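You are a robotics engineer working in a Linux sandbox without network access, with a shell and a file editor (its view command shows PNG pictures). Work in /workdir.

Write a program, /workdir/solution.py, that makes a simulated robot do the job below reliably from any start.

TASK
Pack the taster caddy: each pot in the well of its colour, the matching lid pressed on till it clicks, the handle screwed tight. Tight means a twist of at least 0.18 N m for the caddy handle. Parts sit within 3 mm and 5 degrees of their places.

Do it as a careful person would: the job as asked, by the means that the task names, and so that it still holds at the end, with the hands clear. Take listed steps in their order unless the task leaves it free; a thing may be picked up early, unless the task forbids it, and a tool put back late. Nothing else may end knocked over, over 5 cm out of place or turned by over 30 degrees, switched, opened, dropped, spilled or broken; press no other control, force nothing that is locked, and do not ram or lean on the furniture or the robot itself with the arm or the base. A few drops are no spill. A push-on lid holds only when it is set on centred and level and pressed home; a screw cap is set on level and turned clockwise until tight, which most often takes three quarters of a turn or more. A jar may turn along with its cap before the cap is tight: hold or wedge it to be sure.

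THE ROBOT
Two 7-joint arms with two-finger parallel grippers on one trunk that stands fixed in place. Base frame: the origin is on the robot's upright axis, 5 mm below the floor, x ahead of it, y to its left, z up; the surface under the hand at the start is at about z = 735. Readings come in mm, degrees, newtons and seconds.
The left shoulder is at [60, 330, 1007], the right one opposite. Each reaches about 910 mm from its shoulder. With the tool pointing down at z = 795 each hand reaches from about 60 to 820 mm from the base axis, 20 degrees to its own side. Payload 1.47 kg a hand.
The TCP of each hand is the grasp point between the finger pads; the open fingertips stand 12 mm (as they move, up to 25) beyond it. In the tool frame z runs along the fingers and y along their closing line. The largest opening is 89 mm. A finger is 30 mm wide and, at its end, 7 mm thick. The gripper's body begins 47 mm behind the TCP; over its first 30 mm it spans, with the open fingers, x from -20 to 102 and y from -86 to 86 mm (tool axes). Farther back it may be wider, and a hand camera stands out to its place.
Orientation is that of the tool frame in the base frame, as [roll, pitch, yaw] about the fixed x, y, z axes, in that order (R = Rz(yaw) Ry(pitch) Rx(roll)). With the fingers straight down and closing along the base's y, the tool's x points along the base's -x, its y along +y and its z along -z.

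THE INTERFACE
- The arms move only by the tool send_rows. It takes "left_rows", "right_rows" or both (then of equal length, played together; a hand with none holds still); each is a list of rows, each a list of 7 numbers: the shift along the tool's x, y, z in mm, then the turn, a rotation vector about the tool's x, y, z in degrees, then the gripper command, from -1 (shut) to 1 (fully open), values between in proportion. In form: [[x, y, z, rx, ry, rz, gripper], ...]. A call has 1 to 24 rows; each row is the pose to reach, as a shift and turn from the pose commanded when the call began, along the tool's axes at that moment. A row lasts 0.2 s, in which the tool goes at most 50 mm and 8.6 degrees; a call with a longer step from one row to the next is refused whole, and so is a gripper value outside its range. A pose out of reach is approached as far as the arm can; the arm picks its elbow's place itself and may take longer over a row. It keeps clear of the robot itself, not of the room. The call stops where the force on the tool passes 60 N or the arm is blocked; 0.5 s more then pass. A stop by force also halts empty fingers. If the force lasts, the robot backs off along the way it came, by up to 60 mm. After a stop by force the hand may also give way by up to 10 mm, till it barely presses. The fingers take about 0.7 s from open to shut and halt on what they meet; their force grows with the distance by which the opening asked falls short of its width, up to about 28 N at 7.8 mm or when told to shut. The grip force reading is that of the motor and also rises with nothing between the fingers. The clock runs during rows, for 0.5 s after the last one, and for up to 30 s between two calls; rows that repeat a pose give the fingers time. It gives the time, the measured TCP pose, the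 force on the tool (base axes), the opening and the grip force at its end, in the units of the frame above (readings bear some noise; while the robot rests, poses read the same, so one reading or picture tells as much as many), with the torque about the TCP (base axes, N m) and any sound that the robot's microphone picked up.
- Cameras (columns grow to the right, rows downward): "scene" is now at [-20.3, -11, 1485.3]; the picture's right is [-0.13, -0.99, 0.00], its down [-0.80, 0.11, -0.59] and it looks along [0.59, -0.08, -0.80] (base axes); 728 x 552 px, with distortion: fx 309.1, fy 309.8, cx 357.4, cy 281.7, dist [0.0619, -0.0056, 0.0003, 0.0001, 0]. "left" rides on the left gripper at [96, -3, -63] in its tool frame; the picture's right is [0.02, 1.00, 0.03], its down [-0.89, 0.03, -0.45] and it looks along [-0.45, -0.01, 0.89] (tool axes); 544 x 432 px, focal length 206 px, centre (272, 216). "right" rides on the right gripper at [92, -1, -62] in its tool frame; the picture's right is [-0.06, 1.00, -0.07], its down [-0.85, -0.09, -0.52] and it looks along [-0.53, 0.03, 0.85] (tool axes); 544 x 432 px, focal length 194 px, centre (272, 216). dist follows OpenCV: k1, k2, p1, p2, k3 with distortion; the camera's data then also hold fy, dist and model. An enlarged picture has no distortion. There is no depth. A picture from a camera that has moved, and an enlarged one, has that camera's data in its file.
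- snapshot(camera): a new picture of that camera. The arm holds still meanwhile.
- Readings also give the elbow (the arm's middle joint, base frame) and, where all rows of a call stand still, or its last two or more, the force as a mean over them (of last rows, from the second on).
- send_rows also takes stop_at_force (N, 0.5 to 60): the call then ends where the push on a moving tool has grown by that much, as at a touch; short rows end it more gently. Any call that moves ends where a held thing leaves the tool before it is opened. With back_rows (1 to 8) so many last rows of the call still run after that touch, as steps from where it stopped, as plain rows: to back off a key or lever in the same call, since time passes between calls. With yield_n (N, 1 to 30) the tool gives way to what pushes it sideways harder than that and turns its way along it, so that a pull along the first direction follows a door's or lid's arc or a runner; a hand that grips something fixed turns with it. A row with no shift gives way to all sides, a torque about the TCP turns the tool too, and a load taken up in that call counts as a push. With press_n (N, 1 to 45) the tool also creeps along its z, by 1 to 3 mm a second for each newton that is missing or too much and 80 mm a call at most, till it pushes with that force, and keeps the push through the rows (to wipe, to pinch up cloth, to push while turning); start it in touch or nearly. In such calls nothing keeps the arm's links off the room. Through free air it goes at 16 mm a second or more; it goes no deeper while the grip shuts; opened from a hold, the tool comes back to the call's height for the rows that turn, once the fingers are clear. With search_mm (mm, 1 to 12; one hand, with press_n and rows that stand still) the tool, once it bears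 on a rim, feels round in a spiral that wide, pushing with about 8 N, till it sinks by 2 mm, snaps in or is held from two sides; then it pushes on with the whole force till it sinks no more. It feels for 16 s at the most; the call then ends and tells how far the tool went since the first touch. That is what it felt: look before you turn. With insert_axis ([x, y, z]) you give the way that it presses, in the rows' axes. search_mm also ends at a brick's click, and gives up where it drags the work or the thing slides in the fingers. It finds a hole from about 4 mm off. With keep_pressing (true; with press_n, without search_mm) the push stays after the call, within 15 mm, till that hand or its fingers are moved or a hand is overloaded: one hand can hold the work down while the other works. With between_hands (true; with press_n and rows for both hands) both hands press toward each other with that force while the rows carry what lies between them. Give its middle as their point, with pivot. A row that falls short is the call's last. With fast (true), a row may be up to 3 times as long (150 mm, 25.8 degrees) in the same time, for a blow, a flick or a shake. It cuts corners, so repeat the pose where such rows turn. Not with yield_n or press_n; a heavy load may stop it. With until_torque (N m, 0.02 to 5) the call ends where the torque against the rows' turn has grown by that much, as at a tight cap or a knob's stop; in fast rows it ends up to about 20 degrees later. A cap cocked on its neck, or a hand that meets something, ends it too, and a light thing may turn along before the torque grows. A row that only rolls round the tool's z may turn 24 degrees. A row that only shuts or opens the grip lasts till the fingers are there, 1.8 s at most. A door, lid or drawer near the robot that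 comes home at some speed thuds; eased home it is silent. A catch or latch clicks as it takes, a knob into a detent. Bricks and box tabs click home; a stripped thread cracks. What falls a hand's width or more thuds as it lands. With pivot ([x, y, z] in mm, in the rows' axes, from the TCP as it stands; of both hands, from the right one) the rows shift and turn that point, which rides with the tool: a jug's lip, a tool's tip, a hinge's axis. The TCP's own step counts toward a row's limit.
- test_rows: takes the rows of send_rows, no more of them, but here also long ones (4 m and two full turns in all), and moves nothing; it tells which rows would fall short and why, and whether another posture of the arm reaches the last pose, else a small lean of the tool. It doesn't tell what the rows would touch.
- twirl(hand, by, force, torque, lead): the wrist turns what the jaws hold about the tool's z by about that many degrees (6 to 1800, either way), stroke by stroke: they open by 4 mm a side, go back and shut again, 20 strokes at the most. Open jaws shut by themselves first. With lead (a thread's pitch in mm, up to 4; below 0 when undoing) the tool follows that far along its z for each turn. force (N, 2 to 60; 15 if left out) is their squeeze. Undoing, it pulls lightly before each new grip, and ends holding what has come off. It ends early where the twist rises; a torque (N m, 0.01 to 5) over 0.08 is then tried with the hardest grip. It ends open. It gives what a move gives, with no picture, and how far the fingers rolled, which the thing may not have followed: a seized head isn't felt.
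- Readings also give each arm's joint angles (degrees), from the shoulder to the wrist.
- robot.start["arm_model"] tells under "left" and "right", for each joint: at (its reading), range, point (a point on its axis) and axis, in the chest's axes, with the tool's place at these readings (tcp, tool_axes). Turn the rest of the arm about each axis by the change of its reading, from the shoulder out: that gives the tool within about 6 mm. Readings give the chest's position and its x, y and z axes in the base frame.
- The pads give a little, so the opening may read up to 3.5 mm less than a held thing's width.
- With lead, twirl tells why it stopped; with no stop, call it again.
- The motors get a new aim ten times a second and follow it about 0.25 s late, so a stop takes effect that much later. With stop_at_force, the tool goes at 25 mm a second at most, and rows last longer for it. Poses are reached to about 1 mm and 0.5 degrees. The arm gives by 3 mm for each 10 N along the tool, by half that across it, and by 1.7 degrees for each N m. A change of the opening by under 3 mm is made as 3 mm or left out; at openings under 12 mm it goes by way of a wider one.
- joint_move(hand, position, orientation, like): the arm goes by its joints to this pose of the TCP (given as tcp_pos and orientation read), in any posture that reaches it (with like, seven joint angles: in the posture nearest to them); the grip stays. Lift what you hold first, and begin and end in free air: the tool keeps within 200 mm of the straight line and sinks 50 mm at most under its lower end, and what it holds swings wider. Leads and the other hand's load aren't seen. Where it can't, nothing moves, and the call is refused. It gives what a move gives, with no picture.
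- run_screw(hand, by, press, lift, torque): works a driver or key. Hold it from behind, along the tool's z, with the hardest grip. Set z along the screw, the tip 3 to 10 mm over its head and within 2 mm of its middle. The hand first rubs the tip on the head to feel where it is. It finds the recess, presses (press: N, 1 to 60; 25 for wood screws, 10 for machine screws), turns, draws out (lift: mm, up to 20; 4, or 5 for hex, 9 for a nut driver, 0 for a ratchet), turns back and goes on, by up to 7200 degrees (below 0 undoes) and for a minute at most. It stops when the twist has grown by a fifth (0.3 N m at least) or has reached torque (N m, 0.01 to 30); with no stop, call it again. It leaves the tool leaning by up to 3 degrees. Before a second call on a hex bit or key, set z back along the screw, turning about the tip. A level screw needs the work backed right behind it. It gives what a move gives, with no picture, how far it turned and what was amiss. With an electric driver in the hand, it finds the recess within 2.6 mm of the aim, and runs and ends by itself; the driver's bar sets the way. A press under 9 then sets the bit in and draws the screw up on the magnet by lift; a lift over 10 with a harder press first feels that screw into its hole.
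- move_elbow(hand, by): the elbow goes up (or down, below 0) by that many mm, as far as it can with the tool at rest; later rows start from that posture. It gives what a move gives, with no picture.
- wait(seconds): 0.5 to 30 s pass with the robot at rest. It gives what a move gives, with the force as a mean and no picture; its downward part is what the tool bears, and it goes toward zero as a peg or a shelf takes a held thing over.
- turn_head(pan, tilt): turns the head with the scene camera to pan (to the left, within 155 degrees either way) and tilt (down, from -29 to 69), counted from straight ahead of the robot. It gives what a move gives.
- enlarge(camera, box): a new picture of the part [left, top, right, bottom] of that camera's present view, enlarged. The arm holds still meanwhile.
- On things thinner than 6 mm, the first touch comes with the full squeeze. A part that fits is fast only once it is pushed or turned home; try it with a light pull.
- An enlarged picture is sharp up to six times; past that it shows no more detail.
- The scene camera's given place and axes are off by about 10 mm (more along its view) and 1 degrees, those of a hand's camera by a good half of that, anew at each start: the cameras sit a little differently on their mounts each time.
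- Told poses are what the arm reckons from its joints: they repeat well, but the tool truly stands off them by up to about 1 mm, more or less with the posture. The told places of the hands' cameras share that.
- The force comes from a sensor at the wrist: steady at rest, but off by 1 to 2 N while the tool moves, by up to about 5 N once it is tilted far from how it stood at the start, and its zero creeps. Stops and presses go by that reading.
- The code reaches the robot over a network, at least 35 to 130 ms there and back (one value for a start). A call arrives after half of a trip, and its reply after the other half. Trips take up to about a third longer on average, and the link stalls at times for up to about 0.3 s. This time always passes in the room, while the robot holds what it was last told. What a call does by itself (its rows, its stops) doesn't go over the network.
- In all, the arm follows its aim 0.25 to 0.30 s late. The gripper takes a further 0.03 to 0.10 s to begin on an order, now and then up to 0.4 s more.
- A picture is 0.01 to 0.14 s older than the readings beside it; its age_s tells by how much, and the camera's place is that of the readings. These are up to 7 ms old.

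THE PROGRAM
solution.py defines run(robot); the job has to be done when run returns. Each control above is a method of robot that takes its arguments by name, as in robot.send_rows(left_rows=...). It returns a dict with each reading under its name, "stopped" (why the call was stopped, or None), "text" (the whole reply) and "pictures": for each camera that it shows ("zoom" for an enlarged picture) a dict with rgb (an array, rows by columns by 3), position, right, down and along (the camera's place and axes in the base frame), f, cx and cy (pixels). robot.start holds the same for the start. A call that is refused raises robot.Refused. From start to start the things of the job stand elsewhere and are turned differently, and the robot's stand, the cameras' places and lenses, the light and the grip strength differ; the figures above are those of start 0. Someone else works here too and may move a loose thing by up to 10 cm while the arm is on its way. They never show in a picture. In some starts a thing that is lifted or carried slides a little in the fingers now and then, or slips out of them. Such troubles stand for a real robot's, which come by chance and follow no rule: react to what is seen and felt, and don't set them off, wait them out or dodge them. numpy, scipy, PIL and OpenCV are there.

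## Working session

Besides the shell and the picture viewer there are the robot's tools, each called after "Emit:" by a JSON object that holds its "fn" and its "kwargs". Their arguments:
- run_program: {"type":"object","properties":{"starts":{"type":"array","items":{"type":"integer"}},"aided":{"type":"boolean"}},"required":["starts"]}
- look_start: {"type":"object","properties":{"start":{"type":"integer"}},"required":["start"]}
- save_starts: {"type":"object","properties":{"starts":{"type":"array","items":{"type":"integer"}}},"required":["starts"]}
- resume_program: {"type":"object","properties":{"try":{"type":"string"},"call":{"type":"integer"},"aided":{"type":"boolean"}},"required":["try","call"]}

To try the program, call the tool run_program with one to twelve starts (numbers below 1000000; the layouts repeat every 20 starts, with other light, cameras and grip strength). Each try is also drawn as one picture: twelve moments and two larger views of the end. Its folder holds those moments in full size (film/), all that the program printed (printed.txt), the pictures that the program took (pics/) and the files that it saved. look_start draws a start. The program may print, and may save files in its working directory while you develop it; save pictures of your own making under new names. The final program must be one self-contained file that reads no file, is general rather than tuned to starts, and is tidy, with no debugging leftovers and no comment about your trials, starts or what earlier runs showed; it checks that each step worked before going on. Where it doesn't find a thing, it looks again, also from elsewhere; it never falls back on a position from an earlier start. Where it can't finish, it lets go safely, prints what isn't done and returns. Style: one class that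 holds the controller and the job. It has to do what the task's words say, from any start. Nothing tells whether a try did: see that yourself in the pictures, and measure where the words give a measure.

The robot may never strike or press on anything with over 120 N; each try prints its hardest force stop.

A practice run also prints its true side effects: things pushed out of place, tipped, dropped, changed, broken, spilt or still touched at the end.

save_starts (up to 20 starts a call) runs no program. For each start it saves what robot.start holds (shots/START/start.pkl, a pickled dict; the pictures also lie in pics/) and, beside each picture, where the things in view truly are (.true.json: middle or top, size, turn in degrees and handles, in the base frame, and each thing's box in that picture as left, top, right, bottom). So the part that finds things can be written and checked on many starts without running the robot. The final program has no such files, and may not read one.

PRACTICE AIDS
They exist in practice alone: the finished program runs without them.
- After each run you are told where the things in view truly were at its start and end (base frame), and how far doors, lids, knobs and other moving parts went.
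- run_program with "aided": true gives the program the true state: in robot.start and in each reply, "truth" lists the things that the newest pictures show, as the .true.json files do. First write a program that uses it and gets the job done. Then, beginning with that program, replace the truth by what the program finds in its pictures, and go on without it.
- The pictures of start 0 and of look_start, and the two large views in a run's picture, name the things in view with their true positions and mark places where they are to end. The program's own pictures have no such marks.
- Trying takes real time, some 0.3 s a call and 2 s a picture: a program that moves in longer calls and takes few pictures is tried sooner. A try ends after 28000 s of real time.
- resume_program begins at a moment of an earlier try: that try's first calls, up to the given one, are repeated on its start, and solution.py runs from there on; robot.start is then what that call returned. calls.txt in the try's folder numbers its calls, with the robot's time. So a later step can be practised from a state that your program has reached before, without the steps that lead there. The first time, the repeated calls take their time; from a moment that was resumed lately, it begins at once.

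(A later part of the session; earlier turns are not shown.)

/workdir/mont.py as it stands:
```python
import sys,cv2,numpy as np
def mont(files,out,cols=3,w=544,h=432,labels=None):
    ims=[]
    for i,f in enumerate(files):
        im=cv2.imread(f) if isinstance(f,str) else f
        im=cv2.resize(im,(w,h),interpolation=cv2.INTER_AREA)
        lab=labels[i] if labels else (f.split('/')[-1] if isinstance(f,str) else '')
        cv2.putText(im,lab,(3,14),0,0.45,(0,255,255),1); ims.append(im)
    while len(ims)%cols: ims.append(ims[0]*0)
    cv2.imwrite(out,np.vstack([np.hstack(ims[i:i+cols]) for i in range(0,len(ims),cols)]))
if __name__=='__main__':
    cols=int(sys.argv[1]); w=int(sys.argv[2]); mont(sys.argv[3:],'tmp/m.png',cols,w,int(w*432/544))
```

Emit:
{"fn": "run_program", "kwargs": {"starts": [20020,21041,22062,23083,24104,25125,26146,27167,28188,29209]}}

```text
start 20020: the program ran to its end; ended at 777 s after 427 calls; force stops 0; side effects: none; picture: runs/047_start20020/film.png
truly, at the start (base frame, mm): taster caddy middle [601.0, -33.0, 757.0], turned -163.0 degrees; red cracker pot middle [663.0, -196.0, 774.0], turned -109.0 degrees; green cracker pot middle [511.0, -338.0, 774.0], turned -122.0 degrees; orange cracker pot middle [426.0, 237.0, 774.0], turned 36.0 degrees; cream cracker pot middle [638.0, 282.0, 774.0], turned 121.0 degrees; red pot lid middle [583.0, 182.0, 750.0], turned 75.0 degrees; green pot lid middle [467.0, -258.0, 750.0], turned 62.0 degrees; orange pot lid middle [438.0, 131.0, 750.0], turned 111.0 degrees; cream pot lid middle [388.0, -151.0, 746.0], turned -114.0 degrees; caddy handle middle [426.0, -353.0, 758.0], turned -115.0 degrees; caddy parts board middle [540.0, -263.0, 739.0], turned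 -90.0 degrees; caddy parts board middle [549.0, 207.0, 739.0], turned -89.0 degrees; brown mailer left front ear middle [547.0, -605.0, 737.0], turned to -0.0 degrees (shut 90.0, open 0.0); brown mailer left inner wall middle [652.0, -619.0, 737.0], turned to 0.0 degrees (shut 90.0, open 0.0); caddy leaflet middle [860.0, -4.0, 868.0], turned -87.0 degrees; brown mailer left wall top middle [632.0, -640.0, 737.0], turned to 0.0 degrees (shut 90.0, open 0.0)
truly, at the end (base frame, mm): taster caddy middle [601.0, -33.0, 757.0], turned -163.0 degrees; red cracker pot middle [665.0, -67.0, 776.0], turned -97.0 degrees; green cracker pot middle [566.0, -98.0, 776.0], turned -98.0 degrees; orange cracker pot middle [634.0, 31.0, 776.0], turned 12.0 degrees; cream cracker pot middle [536.0, 1.0, 776.0], turned 97.0 degrees; red pot lid middle [665.0, -67.0, 803.0], turned -10.0 degrees; green pot lid middle [566.0, -98.0, 803.0], turned 74.0 degrees; orange pot lid middle [634.0, 31.0, 803.0], turned 87.0 degrees; cream pot lid middle [536.0, 1.0, 803.0], turned -126.0 degrees; caddy handle middle [601.0, -33.0, 820.0], turned 23.0 degrees; brown mailer right front ear middle [379.0, -782.0, 737.0], turned to -0.0 degrees (shut 90.0, open 0.0); brown mailer front wall middle [462.0, -693.0, 737.0], turned to 0.0 degrees (shut 90.0, open 0.0); brown mailer right wall top middle [420.0, -865.0, 737.0], turned to 0.0 degrees (shut 90.0, open 0.0); brown mailer right outer wall middle [440.0, -844.0, 737.0], turned to 0.0 degrees (shut 90.0, open 0.0); brown mailer right inner wall middle [399.0, -887.0, 737.0], turned to 0.0 degrees (shut 90.0, open 0.0); brown mailer middle [526.0, -753.0, 737.0], turned -133.0 degrees
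truly, parts that move: brown mailer left front ear turns from 90 (shut) to 0 (open) degrees: -0 at the start, -0 to -0 on the way, -0 at the end; brown mailer left inner wall turns from 90 (shut) to 0 (open) degrees: 0 at the start, 0 to 0 on the way, 0 at the end; brown mailer left wall top turns from 90 (shut) to 0 (open) degrees: 0 at the start, 0 to 0 on the way, 0 at the end; brown mailer right front ear turns from 90 (shut) to 0 (open) degrees: -0 at the start, -0 to -0 on the way, -0 at the end; brown mailer front wall turns from 90 (shut) to 0 (open) degrees: 0 at the start, 0 to 0 on the way, 0 at the end; brown mailer right wall top turns from 90 (shut) to 0 (open) degrees: 0 at the start, 0 to 0 on the way, 0 at the end; brown mailer right outer wall turns from 90 (shut) to 0 (open) degrees: 0 at the start, 0 to 0 on the way, 0 at the end; brown mailer right inner wall turns from 90 (shut) to 0 (open) degrees: 0 at the start, 0 to 0 on the way, 0 at the end
Looking again: the fingers didn't close on the red lid.
Looking again: the red lid isn't where it was seen.
The handle is tight at 0.49 N m.
The caddy is packed.

start 21041: the program ran to its end; ended at 834 s after 467 calls; force stops 0; side effects: none; picture: runs/047_start21041/film.png
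truly, at the start (base frame, mm): taster caddy middle [629.0, 45.0, 760.0], turned -78.0 degrees; red cracker pot middle [541.0, 281.0, 776.0], turned -60.0 degrees; green cracker pot middle [665.0, 253.0, 776.0], turned 13.0 degrees; orange cracker pot middle [618.0, -144.0, 776.0], turned -67.0 degrees; cream cracker pot middle [539.0, -214.0, 776.0], turned -16.0 degrees; red pot lid middle [745.0, -222.0, 754.0], turned 58.0 degrees; green pot lid middle [685.0, 431.0, 752.0], turned 49.0 degrees; orange pot lid middle [524.0, 172.0, 754.0], turned -153.0 degrees; cream pot lid middle [731.0, 274.0, 754.0], turned -79.0 degrees; caddy handle middle [768.0, -118.0, 761.0], turned 45.0 degrees; caddy parts board middle [574.0, 298.0, 744.0], turned 110.0 degrees; brown mailer right front ear middle [541.0, -650.0, 741.0], turned to -0.0 degrees (shut 90.0, open 0.0); brown mailer front wall middle [613.0, -552.0, 741.0], turned to 0.0 degrees (shut 90.0, open 0.0); brown mailer right outer wall middle [609.0, -704.0, 741.0], turned to 0.0 degrees (shut 90.0, open 0.0); brown mailer right wall top middle [591.0, -728.0, 741.0], turned to 0.0 degrees (shut 90.0, open 0.0); brown mailer right inner wall middle [573.0, -752.0, 741.0], turned to 0.0 degrees (shut 90.0, open 0.0)
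truly, at the end (base frame, mm): taster caddy middle [629.0, 44.0, 760.0], turned -78.0 degrees; red cracker pot middle [666.0, 100.0, 778.0], turned -72.0 degrees; green cracker pot middle [685.0, 6.0, 778.0], turned -11.0 degrees; orange cracker pot middle [570.0, 83.0, 778.0], turned -42.0 degrees; cream cracker pot middle [589.0, -13.0, 778.0], turned -3.0 degrees; red pot lid middle [666.0, 100.0, 803.0], turned 70.0 degrees; green pot lid middle [685.0, 6.0, 803.0], turned 2.0 degrees; orange pot lid middle [570.0, 83.0, 803.0], turned -165.0 degrees; cream pot lid middle [589.0, -13.0, 803.0], turned -108.0 degrees; caddy handle middle [629.0, 44.0, 820.0], turned 9.0 degrees; brown mailer right front ear middle [541.0, -650.0, 741.0], turned to -0.0 degrees (shut 90.0, open 0.0); brown mailer right inner wall middle [573.0, -752.0, 741.0], turned to 0.0 degrees (shut 90.0, open 0.0); brown mailer right wall top middle [591.0, -728.0, 741.0], turned to 0.0 degrees (shut 90.0, open 0.0)
truly, parts that move: brown mailer right front ear turns from 90 (shut) to 0 (open) degrees: -0 at the start, -0 to -0 on the way, -0 at the end; brown mailer front wall turns from 90 (shut) to 0 (open) degrees: 0 at the start, 0 to 0 on the way, 0 at the end; brown mailer right outer wall turns from 90 (shut) to 0 (open) degrees: 0 at the start, 0 to 0 on the way, 0 at the end; brown mailer right wall top turns from 90 (shut) to 0 (open) degrees: 0 at the start, 0 to 0 on the way, 0 at the end; brown mailer right inner wall turns from 90 (shut) to 0 (open) degrees: 0 at the start, 0 to 0 on the way, 0 at the end; brown mailer left front ear turns from 90 (shut) to 0 (open) degrees: -0 at the start, -0 to -0 on the way, -0 at the end; brown mailer left inner wall turns from 90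 (shut) to 0 (open) degrees: 0 at the start, 0 to 0 on the way, 0 at the end; brown mailer left wall top turns from 90 (shut) to 0 (open) degrees: 0 at the start, 0 to 0 on the way, 0 at the end
Looking again: the cream lid slipped out of the fingers.
The handle is tight at 0.43 N m.
The caddy is packed.

start 22062: the program ran to its end; ended at 726 s after 406 calls; force stops 0; side effects: none; picture: runs/047_start22062/film.png
truly, at the start (base frame, mm): taster caddy middle [580.0, 130.0, 747.0], turned 8.0 degrees; red cracker pot middle [543.0, -143.0, 763.0], turned 29.0 degrees; green cracker pot middle [611.0, 417.0, 755.0], turned 80.0 degrees; orange cracker pot middle [368.0, -96.0, 758.0], turned -82.0 degrees; cream cracker pot middle [550.0, 297.0, 763.0], turned -16.0 degrees; red pot lid middle [341.0, 225.0, 740.0], turned 78.0 degrees; green pot lid middle [352.0, 346.0, 742.0], turned -120.0 degrees; orange pot lid middle [569.0, -63.0, 742.0], turned 25.0 degrees; cream pot lid middle [412.0, -180.0, 742.0], turned 125.0 degrees; caddy handle middle [453.0, -113.0, 752.0], turned -140.0 degrees; caddy parts board middle [528.0, -153.0, 732.0], turned -100.0 degrees; caddy parts board middle [451.0, 336.0, 732.0], turned -86.0 degrees; caddy leaflet middle [848.0, 58.0, 861.0], turned -92.0 degrees
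truly, at the end (base frame, mm): taster caddy middle [579.0, 131.0, 747.0], turned 5.0 degrees; red cracker pot middle [529.0, 173.0, 765.0], turned 52.0 degrees; green cracker pot middle [620.0, 180.0, 765.0], turned 53.0 degrees; orange cracker pot middle [537.0, 82.0, 765.0], turned -48.0 degrees; cream cracker pot middle [627.0, 90.0, 765.0], turned -43.0 degrees; red pot lid middle [529.0, 173.0, 788.0], turned 120.0 degrees; green pot lid middle [620.0, 180.0, 788.0], turned -147.0 degrees; orange pot lid middle [537.0, 82.0, 788.0], turned 34.0 degrees; cream pot lid middle [627.0, 90.0, 788.0], turned 159.0 degrees; caddy handle middle [579.0, 131.0, 804.0], turned -93.0 degrees; brown mailer left front ear middle [355.0, -550.0, 730.0], turned to -0.0 degrees (shut 90.0, open 0.0); brown mailer front wall middle [425.0, -650.0, 730.0], turned to 0.0 degrees (shut 90.0, open 0.0); brown mailer right front ear middle [497.0, -748.0, 730.0], turned to -0.0 degrees (shut 90.0, open 0.0); brown mailer left outer wall middle [424.0, -497.0, 730.0], turned to 0.0 degrees (shut 90.0, open 0.0); brown mailer middle [497.0, -599.0, 730.0], turned -54.0 degrees; brown mailer left wall top middle [407.0, -472.0, 730.0], turned to 0.0 degrees (shut 90.0, open 0.0)
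truly, parts that move: brown mailer left front ear turns from 90 (shut) to 0 (open) degrees: -0 at the start, -0 to -0 on the way, -0 at the end; brown mailer front wall turns from 90 (shut) to 0 (open) degrees: 0 at the start, 0 to 0 on the way, 0 at the end; brown mailer left outer wall turns from 90 (shut) to 0 (open) degrees: 0 at the start, 0 to 0 on the way, 0 at the end; brown mailer left wall top turns from 90 (shut) to 0 (open) degrees: 0 at the start, 0 to 0 on the way, 0 at the end; brown mailer left inner wall turns from 90 (shut) to 0 (open) degrees: 0 at the start, 0 to 0 on the way, 0 at the end; brown mailer right front ear turns from 90 (shut) to 0 (open) degrees: -0 at the start, -0 to -0 on the way, -0 at the end; brown mailer left lid wing turns from 90 (shut) to 0 (open) degrees: 0 at the start, 0 to 0 on the way, 0 at the end; brown mailer left back ear turns from 90 (shut) to 0 (open) degrees: 0 at the start, 0 to 0 on the way, 0 at the end
The handle is tight at 0.44 N m.
The caddy is packed.

start 23083: the program ran to its end; ended at 753 s after 421 calls; force stops 0; side effects: none; picture: runs/047_start23083/film.png
truly, at the start (base frame, mm): taster caddy middle [607.0, 26.0, 746.0], turned -99.0 degrees; red cracker pot middle [435.0, -292.0, 762.0], turned 78.0 degrees; green cracker pot middle [750.0, 260.0, 762.0], turned 142.0 degrees; orange cracker pot middle [642.0, -234.0, 762.0], turned -151.0 degrees; cream cracker pot middle [560.0, 227.0, 762.0], turned 128.0 degrees; red pot lid middle [456.0, 137.0, 736.0], turned 158.0 degrees; green pot lid middle [549.0, -291.0, 739.0], turned 26.0 degrees; orange pot lid middle [456.0, -156.0, 739.0], turned 116.0 degrees; cream pot lid middle [585.0, 292.0, 739.0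], turned -155.0 degrees; caddy handle middle [547.0, -230.0, 750.0], turned -156.0 degrees; caddy parts board middle [547.0, -206.0, 729.0], turned -96.0 degrees; caddy parts board middle [609.0, 237.0, 729.0], turned -100.0 degrees
truly, at the end (base frame, mm): taster caddy middle [607.0, 26.0, 746.0], turned -99.0 degrees; red cracker pot middle [662.0, 68.0, 764.0], turned 113.0 degrees; green cracker pot middle [648.0, -30.0, 764.0], turned 117.0 degrees; orange cracker pot middle [565.0, 83.0, 764.0], turned -127.0 degrees; cream cracker pot middle [550.0, -14.0, 764.0], turned 104.0 degrees; red pot lid middle [662.0, 68.0, 790.0], turned -178.0 degrees; green pot lid middle [648.0, -30.0, 790.0], turned 50.0 degrees; orange pot lid middle [565.0, 83.0, 790.0], turned 139.0 degrees; cream pot lid middle [550.0, -14.0, 790.0], turned 169.0 degrees; caddy handle middle [607.0, 26.0, 807.0], turned 23.0 degrees; brown mailer right front ear middle [336.0, -658.0, 727.0], turned to -0.0 degrees (shut 90.0, open 0.0); brown mailer right inner wall middle [343.0, -764.0, 727.0], turned to 0.0 degrees (shut 90.0, open 0.0); brown mailer right wall top middle [366.0, -745.0, 727.0], turned to 0.0 degrees (shut 90.0, open 0.0); brown mailer right outer wall middle [389.0, -726.0, 727.0], turned to 0.0 degrees (shut 90.0, open 0.0); brown mailer front wall middle [429.0, -579.0, 727.0], turned to 0.0 degrees (shut 90.0, open 0.0); brown mailer right back ear middle [447.0, -791.0, 727.0], turned to 0.0 degrees (shut 90.0, open 0.0)
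truly, parts that move: brown mailer right front ear turns from 90 (shut) to 0 (open) degrees: -0 at the start, -0 to -0 on the way, -0 at the end; brown mailer right inner wall turns from 90 (shut) to 0 (open) degrees: 0 at the start, 0 to 0 on the way, 0 at the end; brown mailer right wall top turns from 90 (shut) to 0 (open) degrees: 0 at the start, 0 to 0 on the way, 0 at the end; brown mailer right outer wall turns from 90 (shut) to 0 (open) degrees: 0 at the start, 0 to 0 on the way, 0 at the end; brown mailer front wall turns from 90 (shut) to 0 (open) degrees: 0 at the start, 0 to 0 on the way, 0 at the end; brown mailer right back ear turns from 90 (shut) to 0 (open) degrees: 0 at the start, 0 to 0 on the way, 0 at the end; brown mailer left inner wall turns from 90 (shut) to 0 (open) degrees: 0 at the start, 0 to 0 on the way, 0 at the end; brown mailer left front ear turns from 90 (shut) to 0 (open) degrees: -0 at the start, -0 to -0 on the way, -0 at the end
The handle is tight at 0.47 N m.
The caddy is packed.

start 24104: the program ran to its end; ended at 748 s after 430 calls; force stops 0; side effects: none; picture: runs/047_start24104/film.png
truly, at the start (base frame, mm): taster caddy middle [618.0, -115.0, 748.0], turned -95.0 degrees; red cracker pot middle [704.0, 46.0, 764.0], turned 15.0 degrees; green cracker pot middle [516.0, -297.0, 764.0], turned -142.0 degrees; orange cracker pot middle [560.0, -388.0, 764.0], turned 128.0 degrees; cream cracker pot middle [770.0, 39.0, 764.0], turned 151.0 degrees; red pot lid middle [695.0, 133.0, 742.0], turned 94.0 degrees; green pot lid middle [566.0, 141.0, 742.0], turned -55.0 degrees; orange pot lid middle [607.0, -305.0, 742.0], turned -83.0 degrees; cream pot lid middle [455.0, -235.0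, 742.0], turned -95.0 degrees; caddy handle middle [653.0, -264.0, 752.0], turned -56.0 degrees; caddy parts board middle [631.0, 108.0, 733.0], turned -89.0 degrees; caddy parts board middle [582.0, -318.0, 733.0], turned -95.0 degrees
truly, at the end (base frame, mm): taster caddy middle [618.0, -117.0, 748.0], turned -105.0 degrees; red cracker pot middle [675.0, -84.0, 766.0], turned -7.0 degrees; green cracker pot middle [650.0, -174.0, 766.0], turned -140.0 degrees; orange cracker pot middle [585.0, -60.0, 766.0], turned 155.0 degrees; cream cracker pot middle [560.0, -150.0, 766.0], turned 120.0 degrees; red pot lid middle [675.0, -84.0, 790.0], turned 83.0 degrees; green pot lid middle [650.0, -174.0, 790.0], turned -89.0 degrees; orange pot lid middle [585.0, -60.0, 790.0], turned -70.0 degrees; cream pot lid middle [560.0, -150.0, 790.0], turned -107.0 degrees; caddy handle middle [618.0, -117.0, 806.0], turned 156.0 degrees; brown mailer left front ear middle [334.0, -750.0, 730.0], turned to -0.0 degrees (shut 90.0, open 0.0); brown mailer left inner wall middle [376.0, -652.0, 730.0], turned to 0.0 degrees (shut 90.0, open 0.0); brown mailer left wall top middle [391.0, -677.0, 730.0], turned to 0.0 degrees (shut 90.0, open 0.0); brown mailer left outer wall middle [407.0, -703.0, 730.0], turned to 0.0 degrees (shut 90.0, open 0.0); brown mailer front wall middle [397.0, -855.0, 730.0], turned to 0.0 degrees (shut 90.0, open 0.0); brown mailer left back ear middle [482.0, -660.0, 730.0], turned to 0.0 degrees (shut 90.0, open 0.0)
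truly, parts that move: brown mailer left front ear turns from 90 (shut) to 0 (open) degrees: -0 at the start, -0 to -0 on the way, -0 at the end; brown mailer left inner wall turns from 90 (shut) to 0 (open) degrees: 0 at the start, 0 to 0 on the way, 0 at the end; brown mailer left wall top turns from 90 (shut) to 0 (open) degrees: 0 at the start, 0 to 0 on the way, 0 at the end; brown mailer left outer wall turns from 90 (shut) to 0 (open) degrees: 0 at the start, 0 to 0 on the way, 0 at the end; brown mailer front wall turns from 90 (shut) to 0 (open) degrees: 0 at the start, 0 to 0 on the way, 0 at the end; brown mailer left back ear turns from 90 (shut) to 0 (open) degrees: 0 at the start, 0 to 0 on the way, 0 at the end; brown mailer left lid wing turns from 90 (shut) to 0 (open) degrees: 0 at the start, 0 to 0 on the way, 0 at the end; brown mailer tuck flap turns from 90 (shut) to 0 (open) degrees: -0 at the start, -0 to -0 on the way, -0 at the end
The handle is tight at 0.73 N m.
The caddy is packed.

start 25125: the program ran to its end; ended at 753 s after 428 calls; force stops 0; side effects: none; picture: runs/047_start25125/film.png
truly, at the start (base frame, mm): taster caddy middle [615.0, 39.0, 745.0], turned -90.0 degrees; red cracker pot middle [541.0, 378.0, 760.0], turned -155.0 degrees; green cracker pot middle [586.0, 208.0, 760.0], turned 21.0 degrees; orange cracker pot middle [660.0, -187.0, 760.0], turned -139.0 degrees; cream cracker pot middle [639.0, -304.0, 760.0], turned -75.0 degrees; red pot lid middle [363.0, 176.0, 737.0], turned 17.0 degrees; green pot lid middle [496.0, -250.0, 740.0], turned 152.0 degrees; orange pot lid middle [418.0, 288.0, 740.0], turned -22.0 degrees; cream pot lid middle [462.0, -143.0, 737.0], turned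 123.0 degrees; caddy handle middle [552.0, -175.0, 749.0], turned 11.0 degrees; caddy parts board middle [498.0, 252.0, 731.0], turned -63.0 degrees; caddy parts board middle [605.0, -231.0, 731.0], turned -80.0 degrees; brown mailer left inner wall middle [527.0, -510.0, 728.0], turned to 0.0 degrees (shut 90.0, open 0.0)
truly, at the end (base frame, mm): taster caddy middle [615.0, 39.0, 745.0], turned -92.0 degrees; red cracker pot middle [660.0, 83.0, 762.0], turned -180.0 degrees; green cracker pot middle [657.0, -6.0, 762.0], turned 8.0 degrees; orange cracker pot middle [573.0, 84.0, 762.0], turned -118.0 degrees; cream cracker pot middle [568.0, -3.0, 762.0], turned -53.0 degrees; red pot lid middle [660.0, 83.0, 785.0], turned 52.0 degrees; green pot lid middle [657.0, -6.0, 785.0], turned 175.0 degrees; orange pot lid middle [573.0, 84.0, 785.0], turned -39.0 degrees; cream pot lid middle [568.0, -3.0, 785.0], turned 133.0 degrees; caddy handle middle [615.0, 39.0, 800.0], turned -76.0 degrees; brown mailer left front ear middle [500.0, -613.0, 728.0], turned to -0.0 degrees (shut 90.0, open 0.0); brown mailer front wall middle [578.0, -707.0, 728.0], turned to 0.0 degrees (shut 90.0, open 0.0); brown mailer left inner wall middle [527.0, -510.0, 728.0], turned to 0.0 degrees (shut 90.0, open 0.0)
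truly, parts that move: brown mailer left inner wall turns from 90 (shut) to 0 (open) degrees: 0 at the start, 0 to 0 on the way, 0 at the end; brown mailer left front ear turns from 90 (shut) to 0 (open) degrees: -0 at the start, -0 to -0 on the way, -0 at the end; brown mailer front wall turns from 90 (shut) to 0 (open) degrees: 0 at the start, 0 to 0 on the way, 0 at the end; brown mailer left lid wing turns from 90 (shut) to 0 (open) degrees: 0 at the start, 0 to 0 on the way, 0 at the end; brown mailer left back ear turns from 90 (shut) to 0 (open) degrees: 0 at the start, 0 to 0 on the way, 0 at the end; brown mailer tuck flap turns from 90 (shut) to 0 (open) degrees: -0 at the start, -0 to -0 on the way, -0 at the end; brown mailer left wall top turns from 90 (shut) to 0 (open) degrees: 0 at the start, 0 to 0 on the way, 0 at the end; brown mailer left outer wall turns from 90 (shut) to 0 (open) degrees: 0 at the start, 0 to 0 on the way, 0 at the end
Looking again: the fingers didn't close on the orange lid.
Looking again: the orange lid isn't where it was seen.
The handle is tight at 0.57 N m.
The caddy is packed.

start 26146: the program ran to its end; ended at 776 s after 429 calls; force stops 0; side effects: none; picture: runs/047_start26146/film.png
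truly, at the start (base frame, mm): taster caddy middle [586.0, -28.0, 749.0], turned -163.0 degrees; red cracker pot middle [710.0, -392.0, 757.0], turned -146.0 degrees; green cracker pot middle [590.0, -342.0, 765.0], turned -19.0 degrees; orange cracker pot middle [554.0, 257.0, 765.0], turned -103.0 degrees; cream cracker pot middle [739.0, 235.0, 765.0], turned -74.0 degrees; red pot lid middle [499.0, 135.0, 742.0], turned 169.0 degrees; green pot lid middle [490.0, -324.0, 742.0], turned -39.0 degrees; orange pot lid middle [751.0, 162.0, 742.0], turned 36.0 degrees; cream pot lid middle [482.0, -215.0, 742.0], turned -63.0 degrees; caddy handle middle [605.0, -183.0, 748.0], turned 143.0 degrees; caddy parts board middle [620.0, -263.0, 732.0], turned -83.0 degrees; brown mailer left lid wing middle [537.0, -513.0, 729.0], turned to 0.0 degrees (shut 90.0, open 0.0); brown mailer left back ear middle [475.0, -579.0, 729.0], turned to 0.0 degrees (shut 90.0, open 0.0); brown mailer tuck flap middle [670.0, -505.0, 729.0], turned to -0.0 degrees (shut 90.0, open 0.0); caddy parts board middle [629.0, 210.0, 732.0], turned -89.0 degrees; brown mailer lid middle [625.0, -573.0, 729.0], turned to -0.0 degrees (shut 90.0, open 0.0)
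truly, at the end (base frame, mm): taster caddy middle [586.0, -28.0, 749.0], turned -163.0 degrees; red cracker pot middle [647.0, -61.0, 767.0], turned -122.0 degrees; green cracker pot middle [551.0, -90.0, 767.0], turned 5.0 degrees; orange cracker pot middle [618.0, 34.0, 767.0], turned -128.0 degrees; cream cracker pot middle [523.0, 6.0, 767.0], turned -98.0 degrees; red pot lid middle [647.0, -61.0, 793.0], turned 145.0 degrees; green pot lid middle [551.0, -90.0, 793.0], turned -15.0 degrees; orange pot lid middle [618.0, 34.0, 793.0], turned 23.0 degrees; cream pot lid middle [523.0, 6.0, 793.0], turned -52.0 degrees; caddy handle middle [586.0, -28.0, 810.0], turned 105.0 degrees; brown mailer left front ear middle [379.0, -724.0, 729.0], turned to -0.0 degrees (shut 90.0, open 0.0); brown mailer left inner wall middle [375.0, -617.0, 729.0], turned to 0.0 degrees (shut 90.0, open 0.0); brown mailer left wall top middle [399.0, -633.0, 729.0], turned to 0.0 degrees (shut 90.0, open 0.0); brown mailer left outer wall middle [424.0, -650.0, 729.0], turned to 0.0 degrees (shut 90.0, open 0.0); brown mailer left back ear middle [475.0, -579.0, 729.0], turned to 0.0 degrees (shut 90.0, open 0.0); brown mailer front wall middle [480.0, -792.0, 729.0], turned to 0.0 degrees (shut 90.0, open 0.0)
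truly, parts that move: brown mailer left lid wing turns from 90 (shut) to 0 (open) degrees: 0 at the start, 0 to 0 on the way, 0 at the end; brown mailer left back ear turns from 90 (shut) to 0 (open) degrees: 0 at the start, 0 to 0 on the way, 0 at the end; brown mailer tuck flap turns from 90 (shut) to 0 (open) degrees: -0 at the start, -0 to -0 on the way, -0 at the end; brown mailer lid turns from 90 (shut) to 0 (open) degrees: -0 at the start, -0 to -0 on the way, -0 at the end; brown mailer left inner wall turns from 90 (shut) to 0 (open) degrees: 0 at the start, 0 to 0 on the way, 0 at the end; brown mailer left front ear turns from 90 (shut) to 0 (open) degrees: -0 at the start, -0 to -0 on the way, -0 at the end; brown mailer left wall top turns from 90 (shut) to 0 (open) degrees: 0 at the start, 0 to 0 on the way, 0 at the end; brown mailer left outer wall turns from 90 (shut) to 0 (open) degrees: 0 at the start, 0 to 0 on the way, 0 at the end
The handle is tight at 0.43 N m.
The caddy is packed.

start 27167: the program ran to its end; ended at 750 s after 417 calls; force stops 0; side effects: none; picture: runs/047_start27167/film.png
truly, at the start (base frame, mm): taster caddy middle [668.0, -205.0, 744.0], turned -19.0 degrees; red cracker pot middle [678.0, -14.0, 760.0], turned 65.0 degrees; green cracker pot middle [644.0, -459.0, 760.0], turned -45.0 degrees; orange cracker pot middle [799.0, 39.0, 760.0], turned 103.0 degrees; cream cracker pot middle [513.0, -526.0, 760.0], turned 100.0 degrees; red pot lid middle [498.0, -416.0, 737.0], turned -154.0 degrees; green pot lid middle [456.0, -287.0, 729.0], turned 43.0 degrees; orange pot lid middle [590.0, 86.0, 737.0], turned -112.0 degrees; cream pot lid middle [426.0, -437.0, 737.0], turned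 175.0 degrees; caddy handle middle [550.0, -337.0, 744.0], turned 138.0 degrees; caddy parts board middle [662.0, 74.0, 727.0], turned -85.0 degrees; brown mailer left lid wing middle [463.0, -640.0, 724.0], turned to 0.0 degrees (shut 90.0, open 0.0); caddy parts board middle [548.0, -445.0, 727.0], turned -91.0 degrees; brown mailer left back ear middle [391.0, -696.0, 724.0], turned to 0.0 degrees (shut 90.0, open 0.0); brown mailer left inner wall middle [287.0, -718.0, 724.0], turned to 0.0 degrees (shut 90.0, open 0.0); brown mailer left wall top middle [309.0, -738.0, 724.0], turned to 0.0 degrees (shut 90.0, open 0.0)
truly, at the end (base frame, mm): taster caddy middle [667.0, -205.0, 744.0], turned -19.0 degrees; red cracker pot middle [635.0, -140.0, 763.0], turned 53.0 degrees; green cracker pot middle [731.0, -173.0, 763.0], turned -21.0 degrees; orange cracker pot middle [602.0, -236.0, 763.0], turned 78.0 degrees; cream cracker pot middle [698.0, -270.0, 763.0], turned 124.0 degrees; red pot lid middle [635.0, -140.0, 790.0], turned -131.0 degrees; green pot lid middle [731.0, -173.0, 791.0], turned 54.0 degrees; orange pot lid middle [602.0, -236.0, 790.0], turned -137.0 degrees; cream pot lid middle [698.0, -270.0, 790.0], turned -161.0 degrees; caddy handle middle [667.0, -205.0, 807.0], turned -105.0 degrees; brown mailer left inner wall middle [287.0, -718.0, 724.0], turned to 0.0 degrees (shut 90.0, open 0.0); brown mailer left wall top middle [309.0, -738.0, 724.0], turned to 0.0 degrees (shut 90.0, open 0.0); brown mailer left outer wall middle [331.0, -758.0, 724.0], turned to 0.0 degrees (shut 90.0, open 0.0); brown mailer left front ear middle [274.0, -824.0, 724.0], turned to -0.0 degrees (shut 90.0, open 0.0); brown mailer left back ear middle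 [391.0, -696.0, 724.0], turned to 0.0 degrees (shut 90.0, open 0.0); brown mailer left lid wing middle [463.0, -640.0, 724.0], turned to 0.0 degrees (shut 90.0, open 0.0)
truly, parts that move: brown mailer left lid wing turns from 90 (shut) to 0 (open) degrees: 0 at the start, 0 to 0 on the way, 0 at the end; brown mailer left back ear turns from 90 (shut) to 0 (open) degrees: 0 at the start, 0 to 0 on the way, 0 at the end; brown mailer left inner wall turns from 90 (shut) to 0 (open) degrees: 0 at the start, 0 to 0 on the way, 0 at the end; brown mailer left wall top turns from 90 (shut) to 0 (open) degrees: 0 at the start, 0 to 0 on the way, 0 at the end; brown mailer tuck flap turns from 90 (shut) to 0 (open) degrees: -0 at the start, -0 to -0 on the way, -0 at the end; brown mailer left outer wall turns from 90 (shut) to 0 (open) degrees: 0 at the start, 0 to 0 on the way, 0 at the end; brown mailer left front ear turns from 90 (shut) to 0 (open) degrees: -0 at the start, -0 to -0 on the way, -0 at the end; brown mailer lid turns from 90 (shut) to 0 (open) degrees: -0 at the start, -0 to -0 on the way, -0 at the end
The handle is tight at 0.39 N m.
The caddy is packed.

start 28188: the program ran to its end; ended at 791 s after 432 calls; force stops 0; side effects: none; picture: runs/047_start28188/film.png
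truly, at the start (base frame, mm): taster caddy middle [578.0, 66.0, 741.0], turned 107.0 degrees; red cracker pot middle [534.0, -259.0, 758.0], turned -79.0 degrees; green cracker pot middle [510.0, 316.0, 758.0], turned -173.0 degrees; orange cracker pot middle [421.0, -258.0, 758.0], turned 142.0 degrees; cream cracker pot middle [363.0, 373.0, 758.0], turned 110.0 degrees; red pot lid middle [590.0, -182.0, 735.0], turned -61.0 degrees; green pot lid middle [452.0, -156.0, 735.0], turned -159.0 degrees; orange pot lid middle [645.0, 243.0, 727.0], turned 52.0 degrees; cream pot lid middle [327.0, 299.0, 735.0], turned -154.0 degrees; caddy handle middle [411.0, -98.0, 742.0], turned 174.0 degrees; caddy parts board middle [536.0, -192.0, 725.0], turned -88.0 degrees; caddy parts board middle [473.0, 328.0, 725.0], turned -99.0 degrees
truly, at the end (base frame, mm): taster caddy middle [577.0, 66.0, 741.0], turned 105.0 degrees; red cracker pot middle [542.0, 6.0, 760.0], turned -57.0 degrees; green cracker pot middle [516.0, 101.0, 760.0], turned 162.0 degrees; orange cracker pot middle [636.0, 32.0, 760.0], turned 177.0 degrees; cream cracker pot middle [611.0, 126.0, 760.0], turned 99.0 degrees; red pot lid middle [542.0, 6.0, 785.0], turned -38.0 degrees; green pot lid middle [516.0, 101.0, 785.0], turned -138.0 degrees; orange pot lid middle [636.0, 32.0, 785.0], turned 38.0 degrees; cream pot lid middle [611.0, 126.0, 785.0], turned -167.0 degrees; caddy handle middle [577.0, 66.0, 802.0], turned -124.0 degrees; brown mailer front wall middle [446.0, -648.0, 722.0], turned to 0.0 degrees (shut 90.0, open 0.0); brown mailer left front ear middle [413.0, -530.0, 722.0], turned to -0.0 degrees (shut 90.0, open 0.0); brown mailer right front ear middle [482.0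, -764.0, 722.0], turned to -0.0 degrees (shut 90.0, open 0.0); brown mailer middle [530.0, -623.0, 722.0], turned -74.0 degrees; brown mailer left outer wall middle [495.0, -503.0, 722.0], turned to 0.0 degrees (shut 90.0, open 0.0); brown mailer left wall top middle [487.0, -474.0, 722.0], turned to 0.0 degrees (shut 90.0, open 0.0)
truly, parts that move: brown mailer front wall turns from 90 (shut) to 0 (open) degrees: 0 at the start, 0 to 0 on the way, 0 at the end; brown mailer left front ear turns from 90 (shut) to 0 (open) degrees: -0 at the start, -0 to -0 on the way, -0 at the end; brown mailer right front ear turns from 90 (shut) to 0 (open) degrees: -0 at the start, -0 to -0 on the way, -0 at the end; brown mailer left outer wall turns from 90 (shut) to 0 (open) degrees: 0 at the start, 0 to 0 on the way, 0 at the end; brown mailer left wall top turns from 90 (shut) to 0 (open) degrees: 0 at the start, 0 to 0 on the way, 0 at the end; brown mailer left inner wall turns from 90 (shut) to 0 (open) degrees: 0 at the start, 0 to 0 on the way, 0 at the end; brown mailer left back ear turns from 90 (shut) to 0 (open) degrees: 0 at the start, 0 to 0 on the way, 0 at the end; brown mailer left lid wing turns from 90 (shut) to 0 (open) degrees: 0 at the start, 0 to 0 on the way, 0 at the end
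Looking again: the cream pot isn't where it was seen.
The handle is tight at 0.53 N m.
The caddy is packed.

start 29209: the program ran to its end; ended at 1020 s after 536 calls; force stops 0; side effects: none; picture: runs/047_start29209/film.png
truly, at the start (base frame, mm): taster caddy middle [536.0, -55.0, 750.0], turned -57.0 degrees; red cracker pot middle [646.0, 221.0, 766.0], turned -93.0 degrees; green cracker pot middle [444.0, 250.0, 766.0], turned -138.0 degrees; orange cracker pot middle [551.0, -239.0, 766.0], turned -99.0 degrees; cream cracker pot middle [682.0, -351.0, 766.0], turned 179.0 degrees; red pot lid middle [490.0, -259.0, 745.0], turned 88.0 degrees; green pot lid middle [412.0, -216.0, 742.0], turned 10.0 degrees; orange pot lid middle [565.0, -359.0, 745.0], turned -91.0 degrees; cream pot lid middle [609.0, 138.0, 745.0], turned -85.0 degrees; caddy handle middle [622.0, -237.0, 750.0], turned 170.0 degrees; caddy parts board middle [552.0, -312.0, 736.0], turned 92.0 degrees; caddy parts board middle [581.0, 184.0, 736.0], turned 91.0 degrees
truly, at the end (base frame, mm): taster caddy middle [556.0, -165.0, 750.0], turned -94.0 degrees; red cracker pot middle [603.0, -124.0, 767.0], turned 180.0 degrees; green cracker pot middle [597.0, -213.0, 767.0], turned -168.0 degrees; orange cracker pot middle [515.0, -117.0, 767.0], turned -112.0 degrees; cream cracker pot middle [508.0, -206.0, 767.0], turned -162.0 degrees; red pot lid middle [603.0, -124.0, 790.0], turned 87.0 degrees; green pot lid middle [597.0, -213.0, 790.0], turned -21.0 degrees; orange pot lid middle [515.0, -117.0, 790.0], turned -60.0 degrees; cream pot lid middle [508.0, -206.0, 792.0], turned -170.0 degrees; caddy handle middle [556.0, -165.0, 806.0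], turned -106.0 degrees; brown mailer left front ear middle [391.0, -739.0, 733.0], turned to -0.0 degrees (shut 90.0, open 0.0); brown mailer left inner wall middle [426.0, -638.0, 733.0], turned to 0.0 degrees (shut 90.0, open 0.0); brown mailer left wall top middle [443.0, -662.0, 733.0], turned to 0.0 degrees (shut 90.0, open 0.0); brown mailer left outer wall middle [460.0, -686.0, 733.0], turned to 0.0 degrees (shut 90.0, open 0.0); brown mailer front wall middle [461.0, -839.0, 733.0], turned to 0.0 degrees (shut 90.0, open 0.0); brown mailer left back ear middle [533.0, -639.0, 733.0], turned to 0.0 degrees (shut 90.0, open 0.0)
truly, parts that move: brown mailer left front ear turns from 90 (shut) to 0 (open) degrees: -0 at the start, -0 to -0 on the way, -0 at the end; brown mailer left inner wall turns from 90 (shut) to 0 (open) degrees: 0 at the start, 0 to 0 on the way, 0 at the end; brown mailer left wall top turns from 90 (shut) to 0 (open) degrees: 0 at the start, 0 to 0 on the way, 0 at the end; brown mailer left outer wall turns from 90 (shut) to 0 (open) degrees: 0 at the start, 0 to 0 on the way, 0 at the end; brown mailer front wall turns from 90 (shut) to 0 (open) degrees: 0 at the start, 0 to 0 on the way, 0 at the end; brown mailer left back ear turns from 90 (shut) to 0 (open) degrees: 0 at the start, 0 to 0 on the way, 0 at the end; brown mailer left lid wing turns from 90 (shut) to 0 (open) degrees: 0 at the start, 0 to 0 on the way, 0 at the end; brown mailer tuck flap turns from 90 (shut) to 0 (open) degrees: -0 at the start, -0 to -0 on the way, -0 at the end
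Looking again: the red pot slipped out of the fingers.
Looking again: the red pot isn't where it was seen.
Looking again: the handle slipped out of the fingers.
The handle is tight at 0.27 N m.
The caddy is packed.
```

```bash
cd /workdir; ls runs/047_start29209/film runs/047_start29209/pics | tr '\n' ' '; grep -n "twirl" runs/047_start29209/calls.txt; tail -60 runs/047_start29209/calls.txt | tr '\n' ';'
```

```text
runs/047_start29209/film: 00_0s.png 01_38s.png 02_68s.png 03_123s.png 04_159s.png 05_225s.png 06_288s.png 07_427s.png 08_531s.png 09_759s.png 10_901s.png 11_1020s.png  runs/047_start29209/pics: 000_left.json 000_left.png 000_right.json 000_right.png 000_scene.json 000_scene.png 005_scene.json 005_scene.png 006_zoom.json 006_zoom.png 007_zoom.json 007_zoom.png 008_zoom.json 008_zoom.png 012_zoom.json 012_zoom.png 015_zoom.json 015_zoom.png 019_zoom.json 019_zoom.png 022_zoom.json 022_zoom.png 026_zoom.json 026_zoom.png 039_zoom.json 039_zoom.png 043_zoom.json 043_zoom.png 047_zoom.json 047_zoom.png 050_zoom.json 050_zoom.png 054_zoom.json 054_zoom.png 057_zoom.json 057_zoom.png 058_zoom.json 058_zoom.png 059_zoom.json 059_zoom.png 063_zoom.json 063_zoom.png 067_zoom.json 067_zoom.png 078_zoom.json 078_zoom.png 092_zoom.json 092_zoom.png 096_zoom.json 096_zoom.png 099_zoom.json 099_zoom.png 110_zoom.json 110_zoom.png 112_zoom.json 112_zoom.png 117_zoom.json 117_zoom.png 123_zoom.json 123_zoom.png 132_zoom.json 132_zoom.png 147_zoom.json 147_zoom.png 151_zoom.json 151_zoom.png 154_zoom.json 154_zoom.png 165_zoom.json 165_zoom.png 176_zoom.json 176_zoom.png 181_zoom.json 181_zoom.png 185_zoom.json 185_zoom.png 199_zoom.json 199_zoom.png 200_zoom.json 200_zoom.png 201_zoom.json 201_zoom.png 205_zoom.json 205_zoom.png 208_zoom.json 208_zoom.png 211_zoom.json 211_zoom.png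 216_zoom.json 216_zoom.png 219_zoom.json 219_zoom.png 230_zoom.json 230_zoom.png 240_zoom.json 240_zoom.png 243_zoom.json 243_zoom.png 245_zoom.json 245_zoom.png 246_zoom.json 246_zoom.png 247_zoom.json 247_zoom.png 251_zoom.json 251_zoom.png 254_zoom.json 254_zoom.png 257_zoom.json 257_zoom.png 261_zoom.json 261_zoom.png 264_zoom.json 264_zoom.png 273_zoom.json 273_zoom.png 287_zoom.json 287_zoom.png 292_zoom.json 292_zoom.png 296_zoom.json 296_zoom.png 307_zoom.json 307_zoom.png 332_zoom.json 332_zoom.png 336_zoom.json 336_zoom.png 347_zoom.json 347_zoom.png 369_zoom.json 369_zoom.png 373_zoom.json 373_zoom.png 384_zoom.json 384_zoom.png 390_zoom.json 390_zoom.png 413_zoom.json 413_zoom.png 417_zoom.json 417_zoom.png 426_zoom.json 426_zoom.png 448_zoom.json 448_zoom.png 452_zoom.json 452_zoom.png 464_zoom.json 464_zoom.png 465_zoom.json 465_zoom.png 466_zoom.json 466_zoom.png 469_zoom.json 469_zoom.png 472_zoom.json 472_zoom.png 475_zoom.json 475_zoom.png 479_zoom.json 479_zoom.png 482_zoom.json 482_zoom.png 491_zoom.json 491_zoom.png 501_zoom.json 501_zoom.png 508_zoom.json 508_zoom.png 517_zoom.json 517_zoom.png 527_zoom.json 527_zoom.png 531_zoom.json 531_zoom.png 541_zoom.json 541_zoom.png 545_zoom.json 545_zoom.png 505:505 900.7 s twirl
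506:506 964.1 s twirl
507:507 979.5 s twirl
477 823.7 s joint_move;478 825.7 s joint_move;479 826.6 s joint_move;480 827.7 s wait;481 827.8 s enlarge;482 828.9 s joint_move;483 830.0 s send_rows;484 831.0 s wait;485 831.1 s enlarge;486 832.6 s send_rows;487 835.4 s send_rows;488 837.2 s send_rows;489 838.3 s wait;490 839.4 s send_rows;491 842.5 s send_rows;492 843.3 s send_rows;493 844.4 s wait;494 844.4 s enlarge;495 846.0 s send_rows;496 846.9 s send_rows;497 848.0 s wait;498 848.0 s enlarge;499 849.0 s send_rows;500 849.9 s send_rows;501 853.2 s send_rows;502 855.0 s send_rows;503 856.0 s send_rows;504 856.8 s send_rows;505 900.7 s twirl;506 964.1 s twirl;507 979.5 s twirl;508 980.5 s wait;509 981.8 s send_rows;510 983.6 s send_rows;511 984.9 s send_rows;512 986.1 s send_rows;513 987.3 s send_rows;514 988.6 s send_rows;515 989.8 s send_rows;516 991.0 s send_rows;517 992.2 s send_rows;518 993.5 s send_rows;519 994.7 s send_rows;520 995.9 s send_rows;521 997.1 s send_rows;522 998.4 s send_rows;523 999.6 s send_rows;524 1000.8 s send_rows;525 1002.0 s send_rows;526 1002.8 s send_rows;527 1003.7 s send_rows;528 1005.3 s send_rows;529 1006.8 s send_rows;530 1008.0 s send_rows;531 1008.9 s send_rows;532 1009.9 s joint_move;533 1010.9 s send_rows;534 1014.0 s send_rows;535 1015.2 s send_rows;536 1019.9 s joint_move;
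```

View /workdir/runs/047_start29209/film.png

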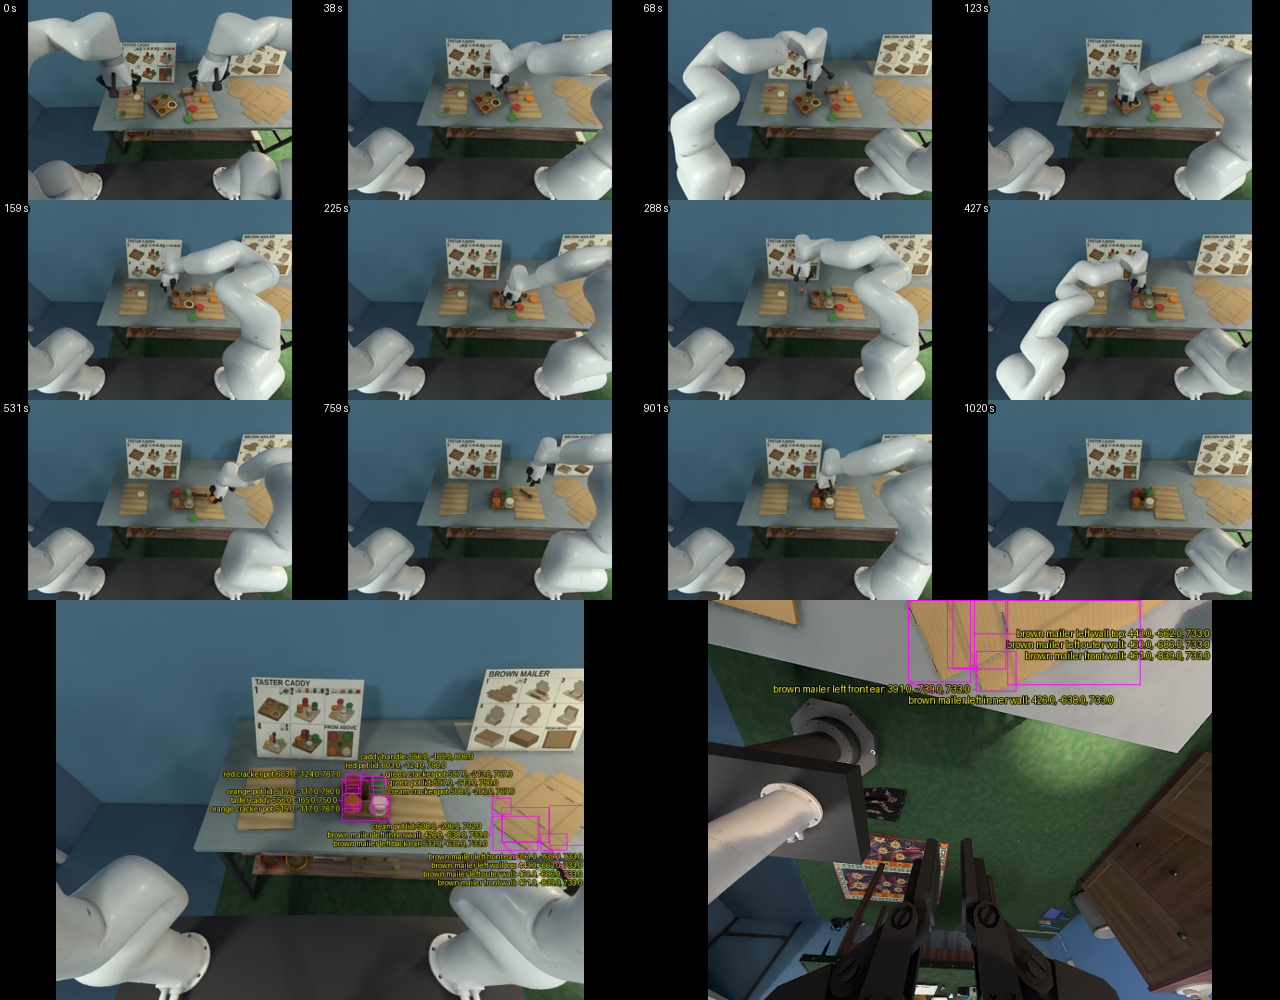

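```bash
cd /workdir && sed -n 56,135p runs/047_start29209/calls.txt | sed 's/ s / /; s/send_rows/S/; s/joint_move/J/' | tr '\n' ';'; cd runs/047_start29209/pics; cd /workdir; python3 mont.py 4 380 $(for n in 067 078 092 096 099 110 112 117 123 132 147 151; do echo runs/047_start29209/pics/${n}_zoom.png; done)
```

```text
56 110.5 S;57 113.0 S;58 114.0 S;59 115.1 wait;60 116.6 S;61 119.4 S;62 120.2 S;63 121.3 wait;64 121.4 enlarge;65 122.5 S;66 123.4 S;67 124.2 S;68 125.0 S;69 129.7 S;70 131.5 S;71 132.3 S;72 133.1 S;73 134.2 S;74 135.6 S;75 136.6 wait;76 136.7 enlarge;77 141.1 J;78 142.2 wait;79 142.3 enlarge;80 144.6 J;81 145.7 wait;82 145.8 enlarge;83 148.1 S;84 151.0 S;85 152.2 S;86 153.3 wait;87 154.3 S;88 158.6 S;89 159.4 S;90 160.5 wait;91 160.5 enlarge;92 162.0 wait;93 162.1 enlarge;94 163.5 S;95 165.8 S;96 166.7 S;97 167.7 wait;98 167.8 enlarge;99 169.1 S;100 170.1 S;101 170.9 S;102 172.0 wait;103 172.1 enlarge;104 173.5 S;105 174.3 S;106 175.2 S;107 176.0 S;108 176.9 S;109 177.8 S;110 178.8 wait;111 179.0 enlarge;112 180.0 S;113 180.8 S;114 181.7 S;115 182.5 S;116 183.3 S;117 187.7 S;118 189.5 S;119 190.3 S;120 191.1 S;121 192.0 S;122 193.0 S;123 194.0 S;124 195.1 wait;125 195.2 enlarge;126 198.8 J;127 199.9 wait;128 199.9 enlarge;129 202.3 J;130 203.3 wait;131 203.4 enlarge;132 205.1 S;133 208.7 S;134 209.5 S;135 211.3 S;
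```

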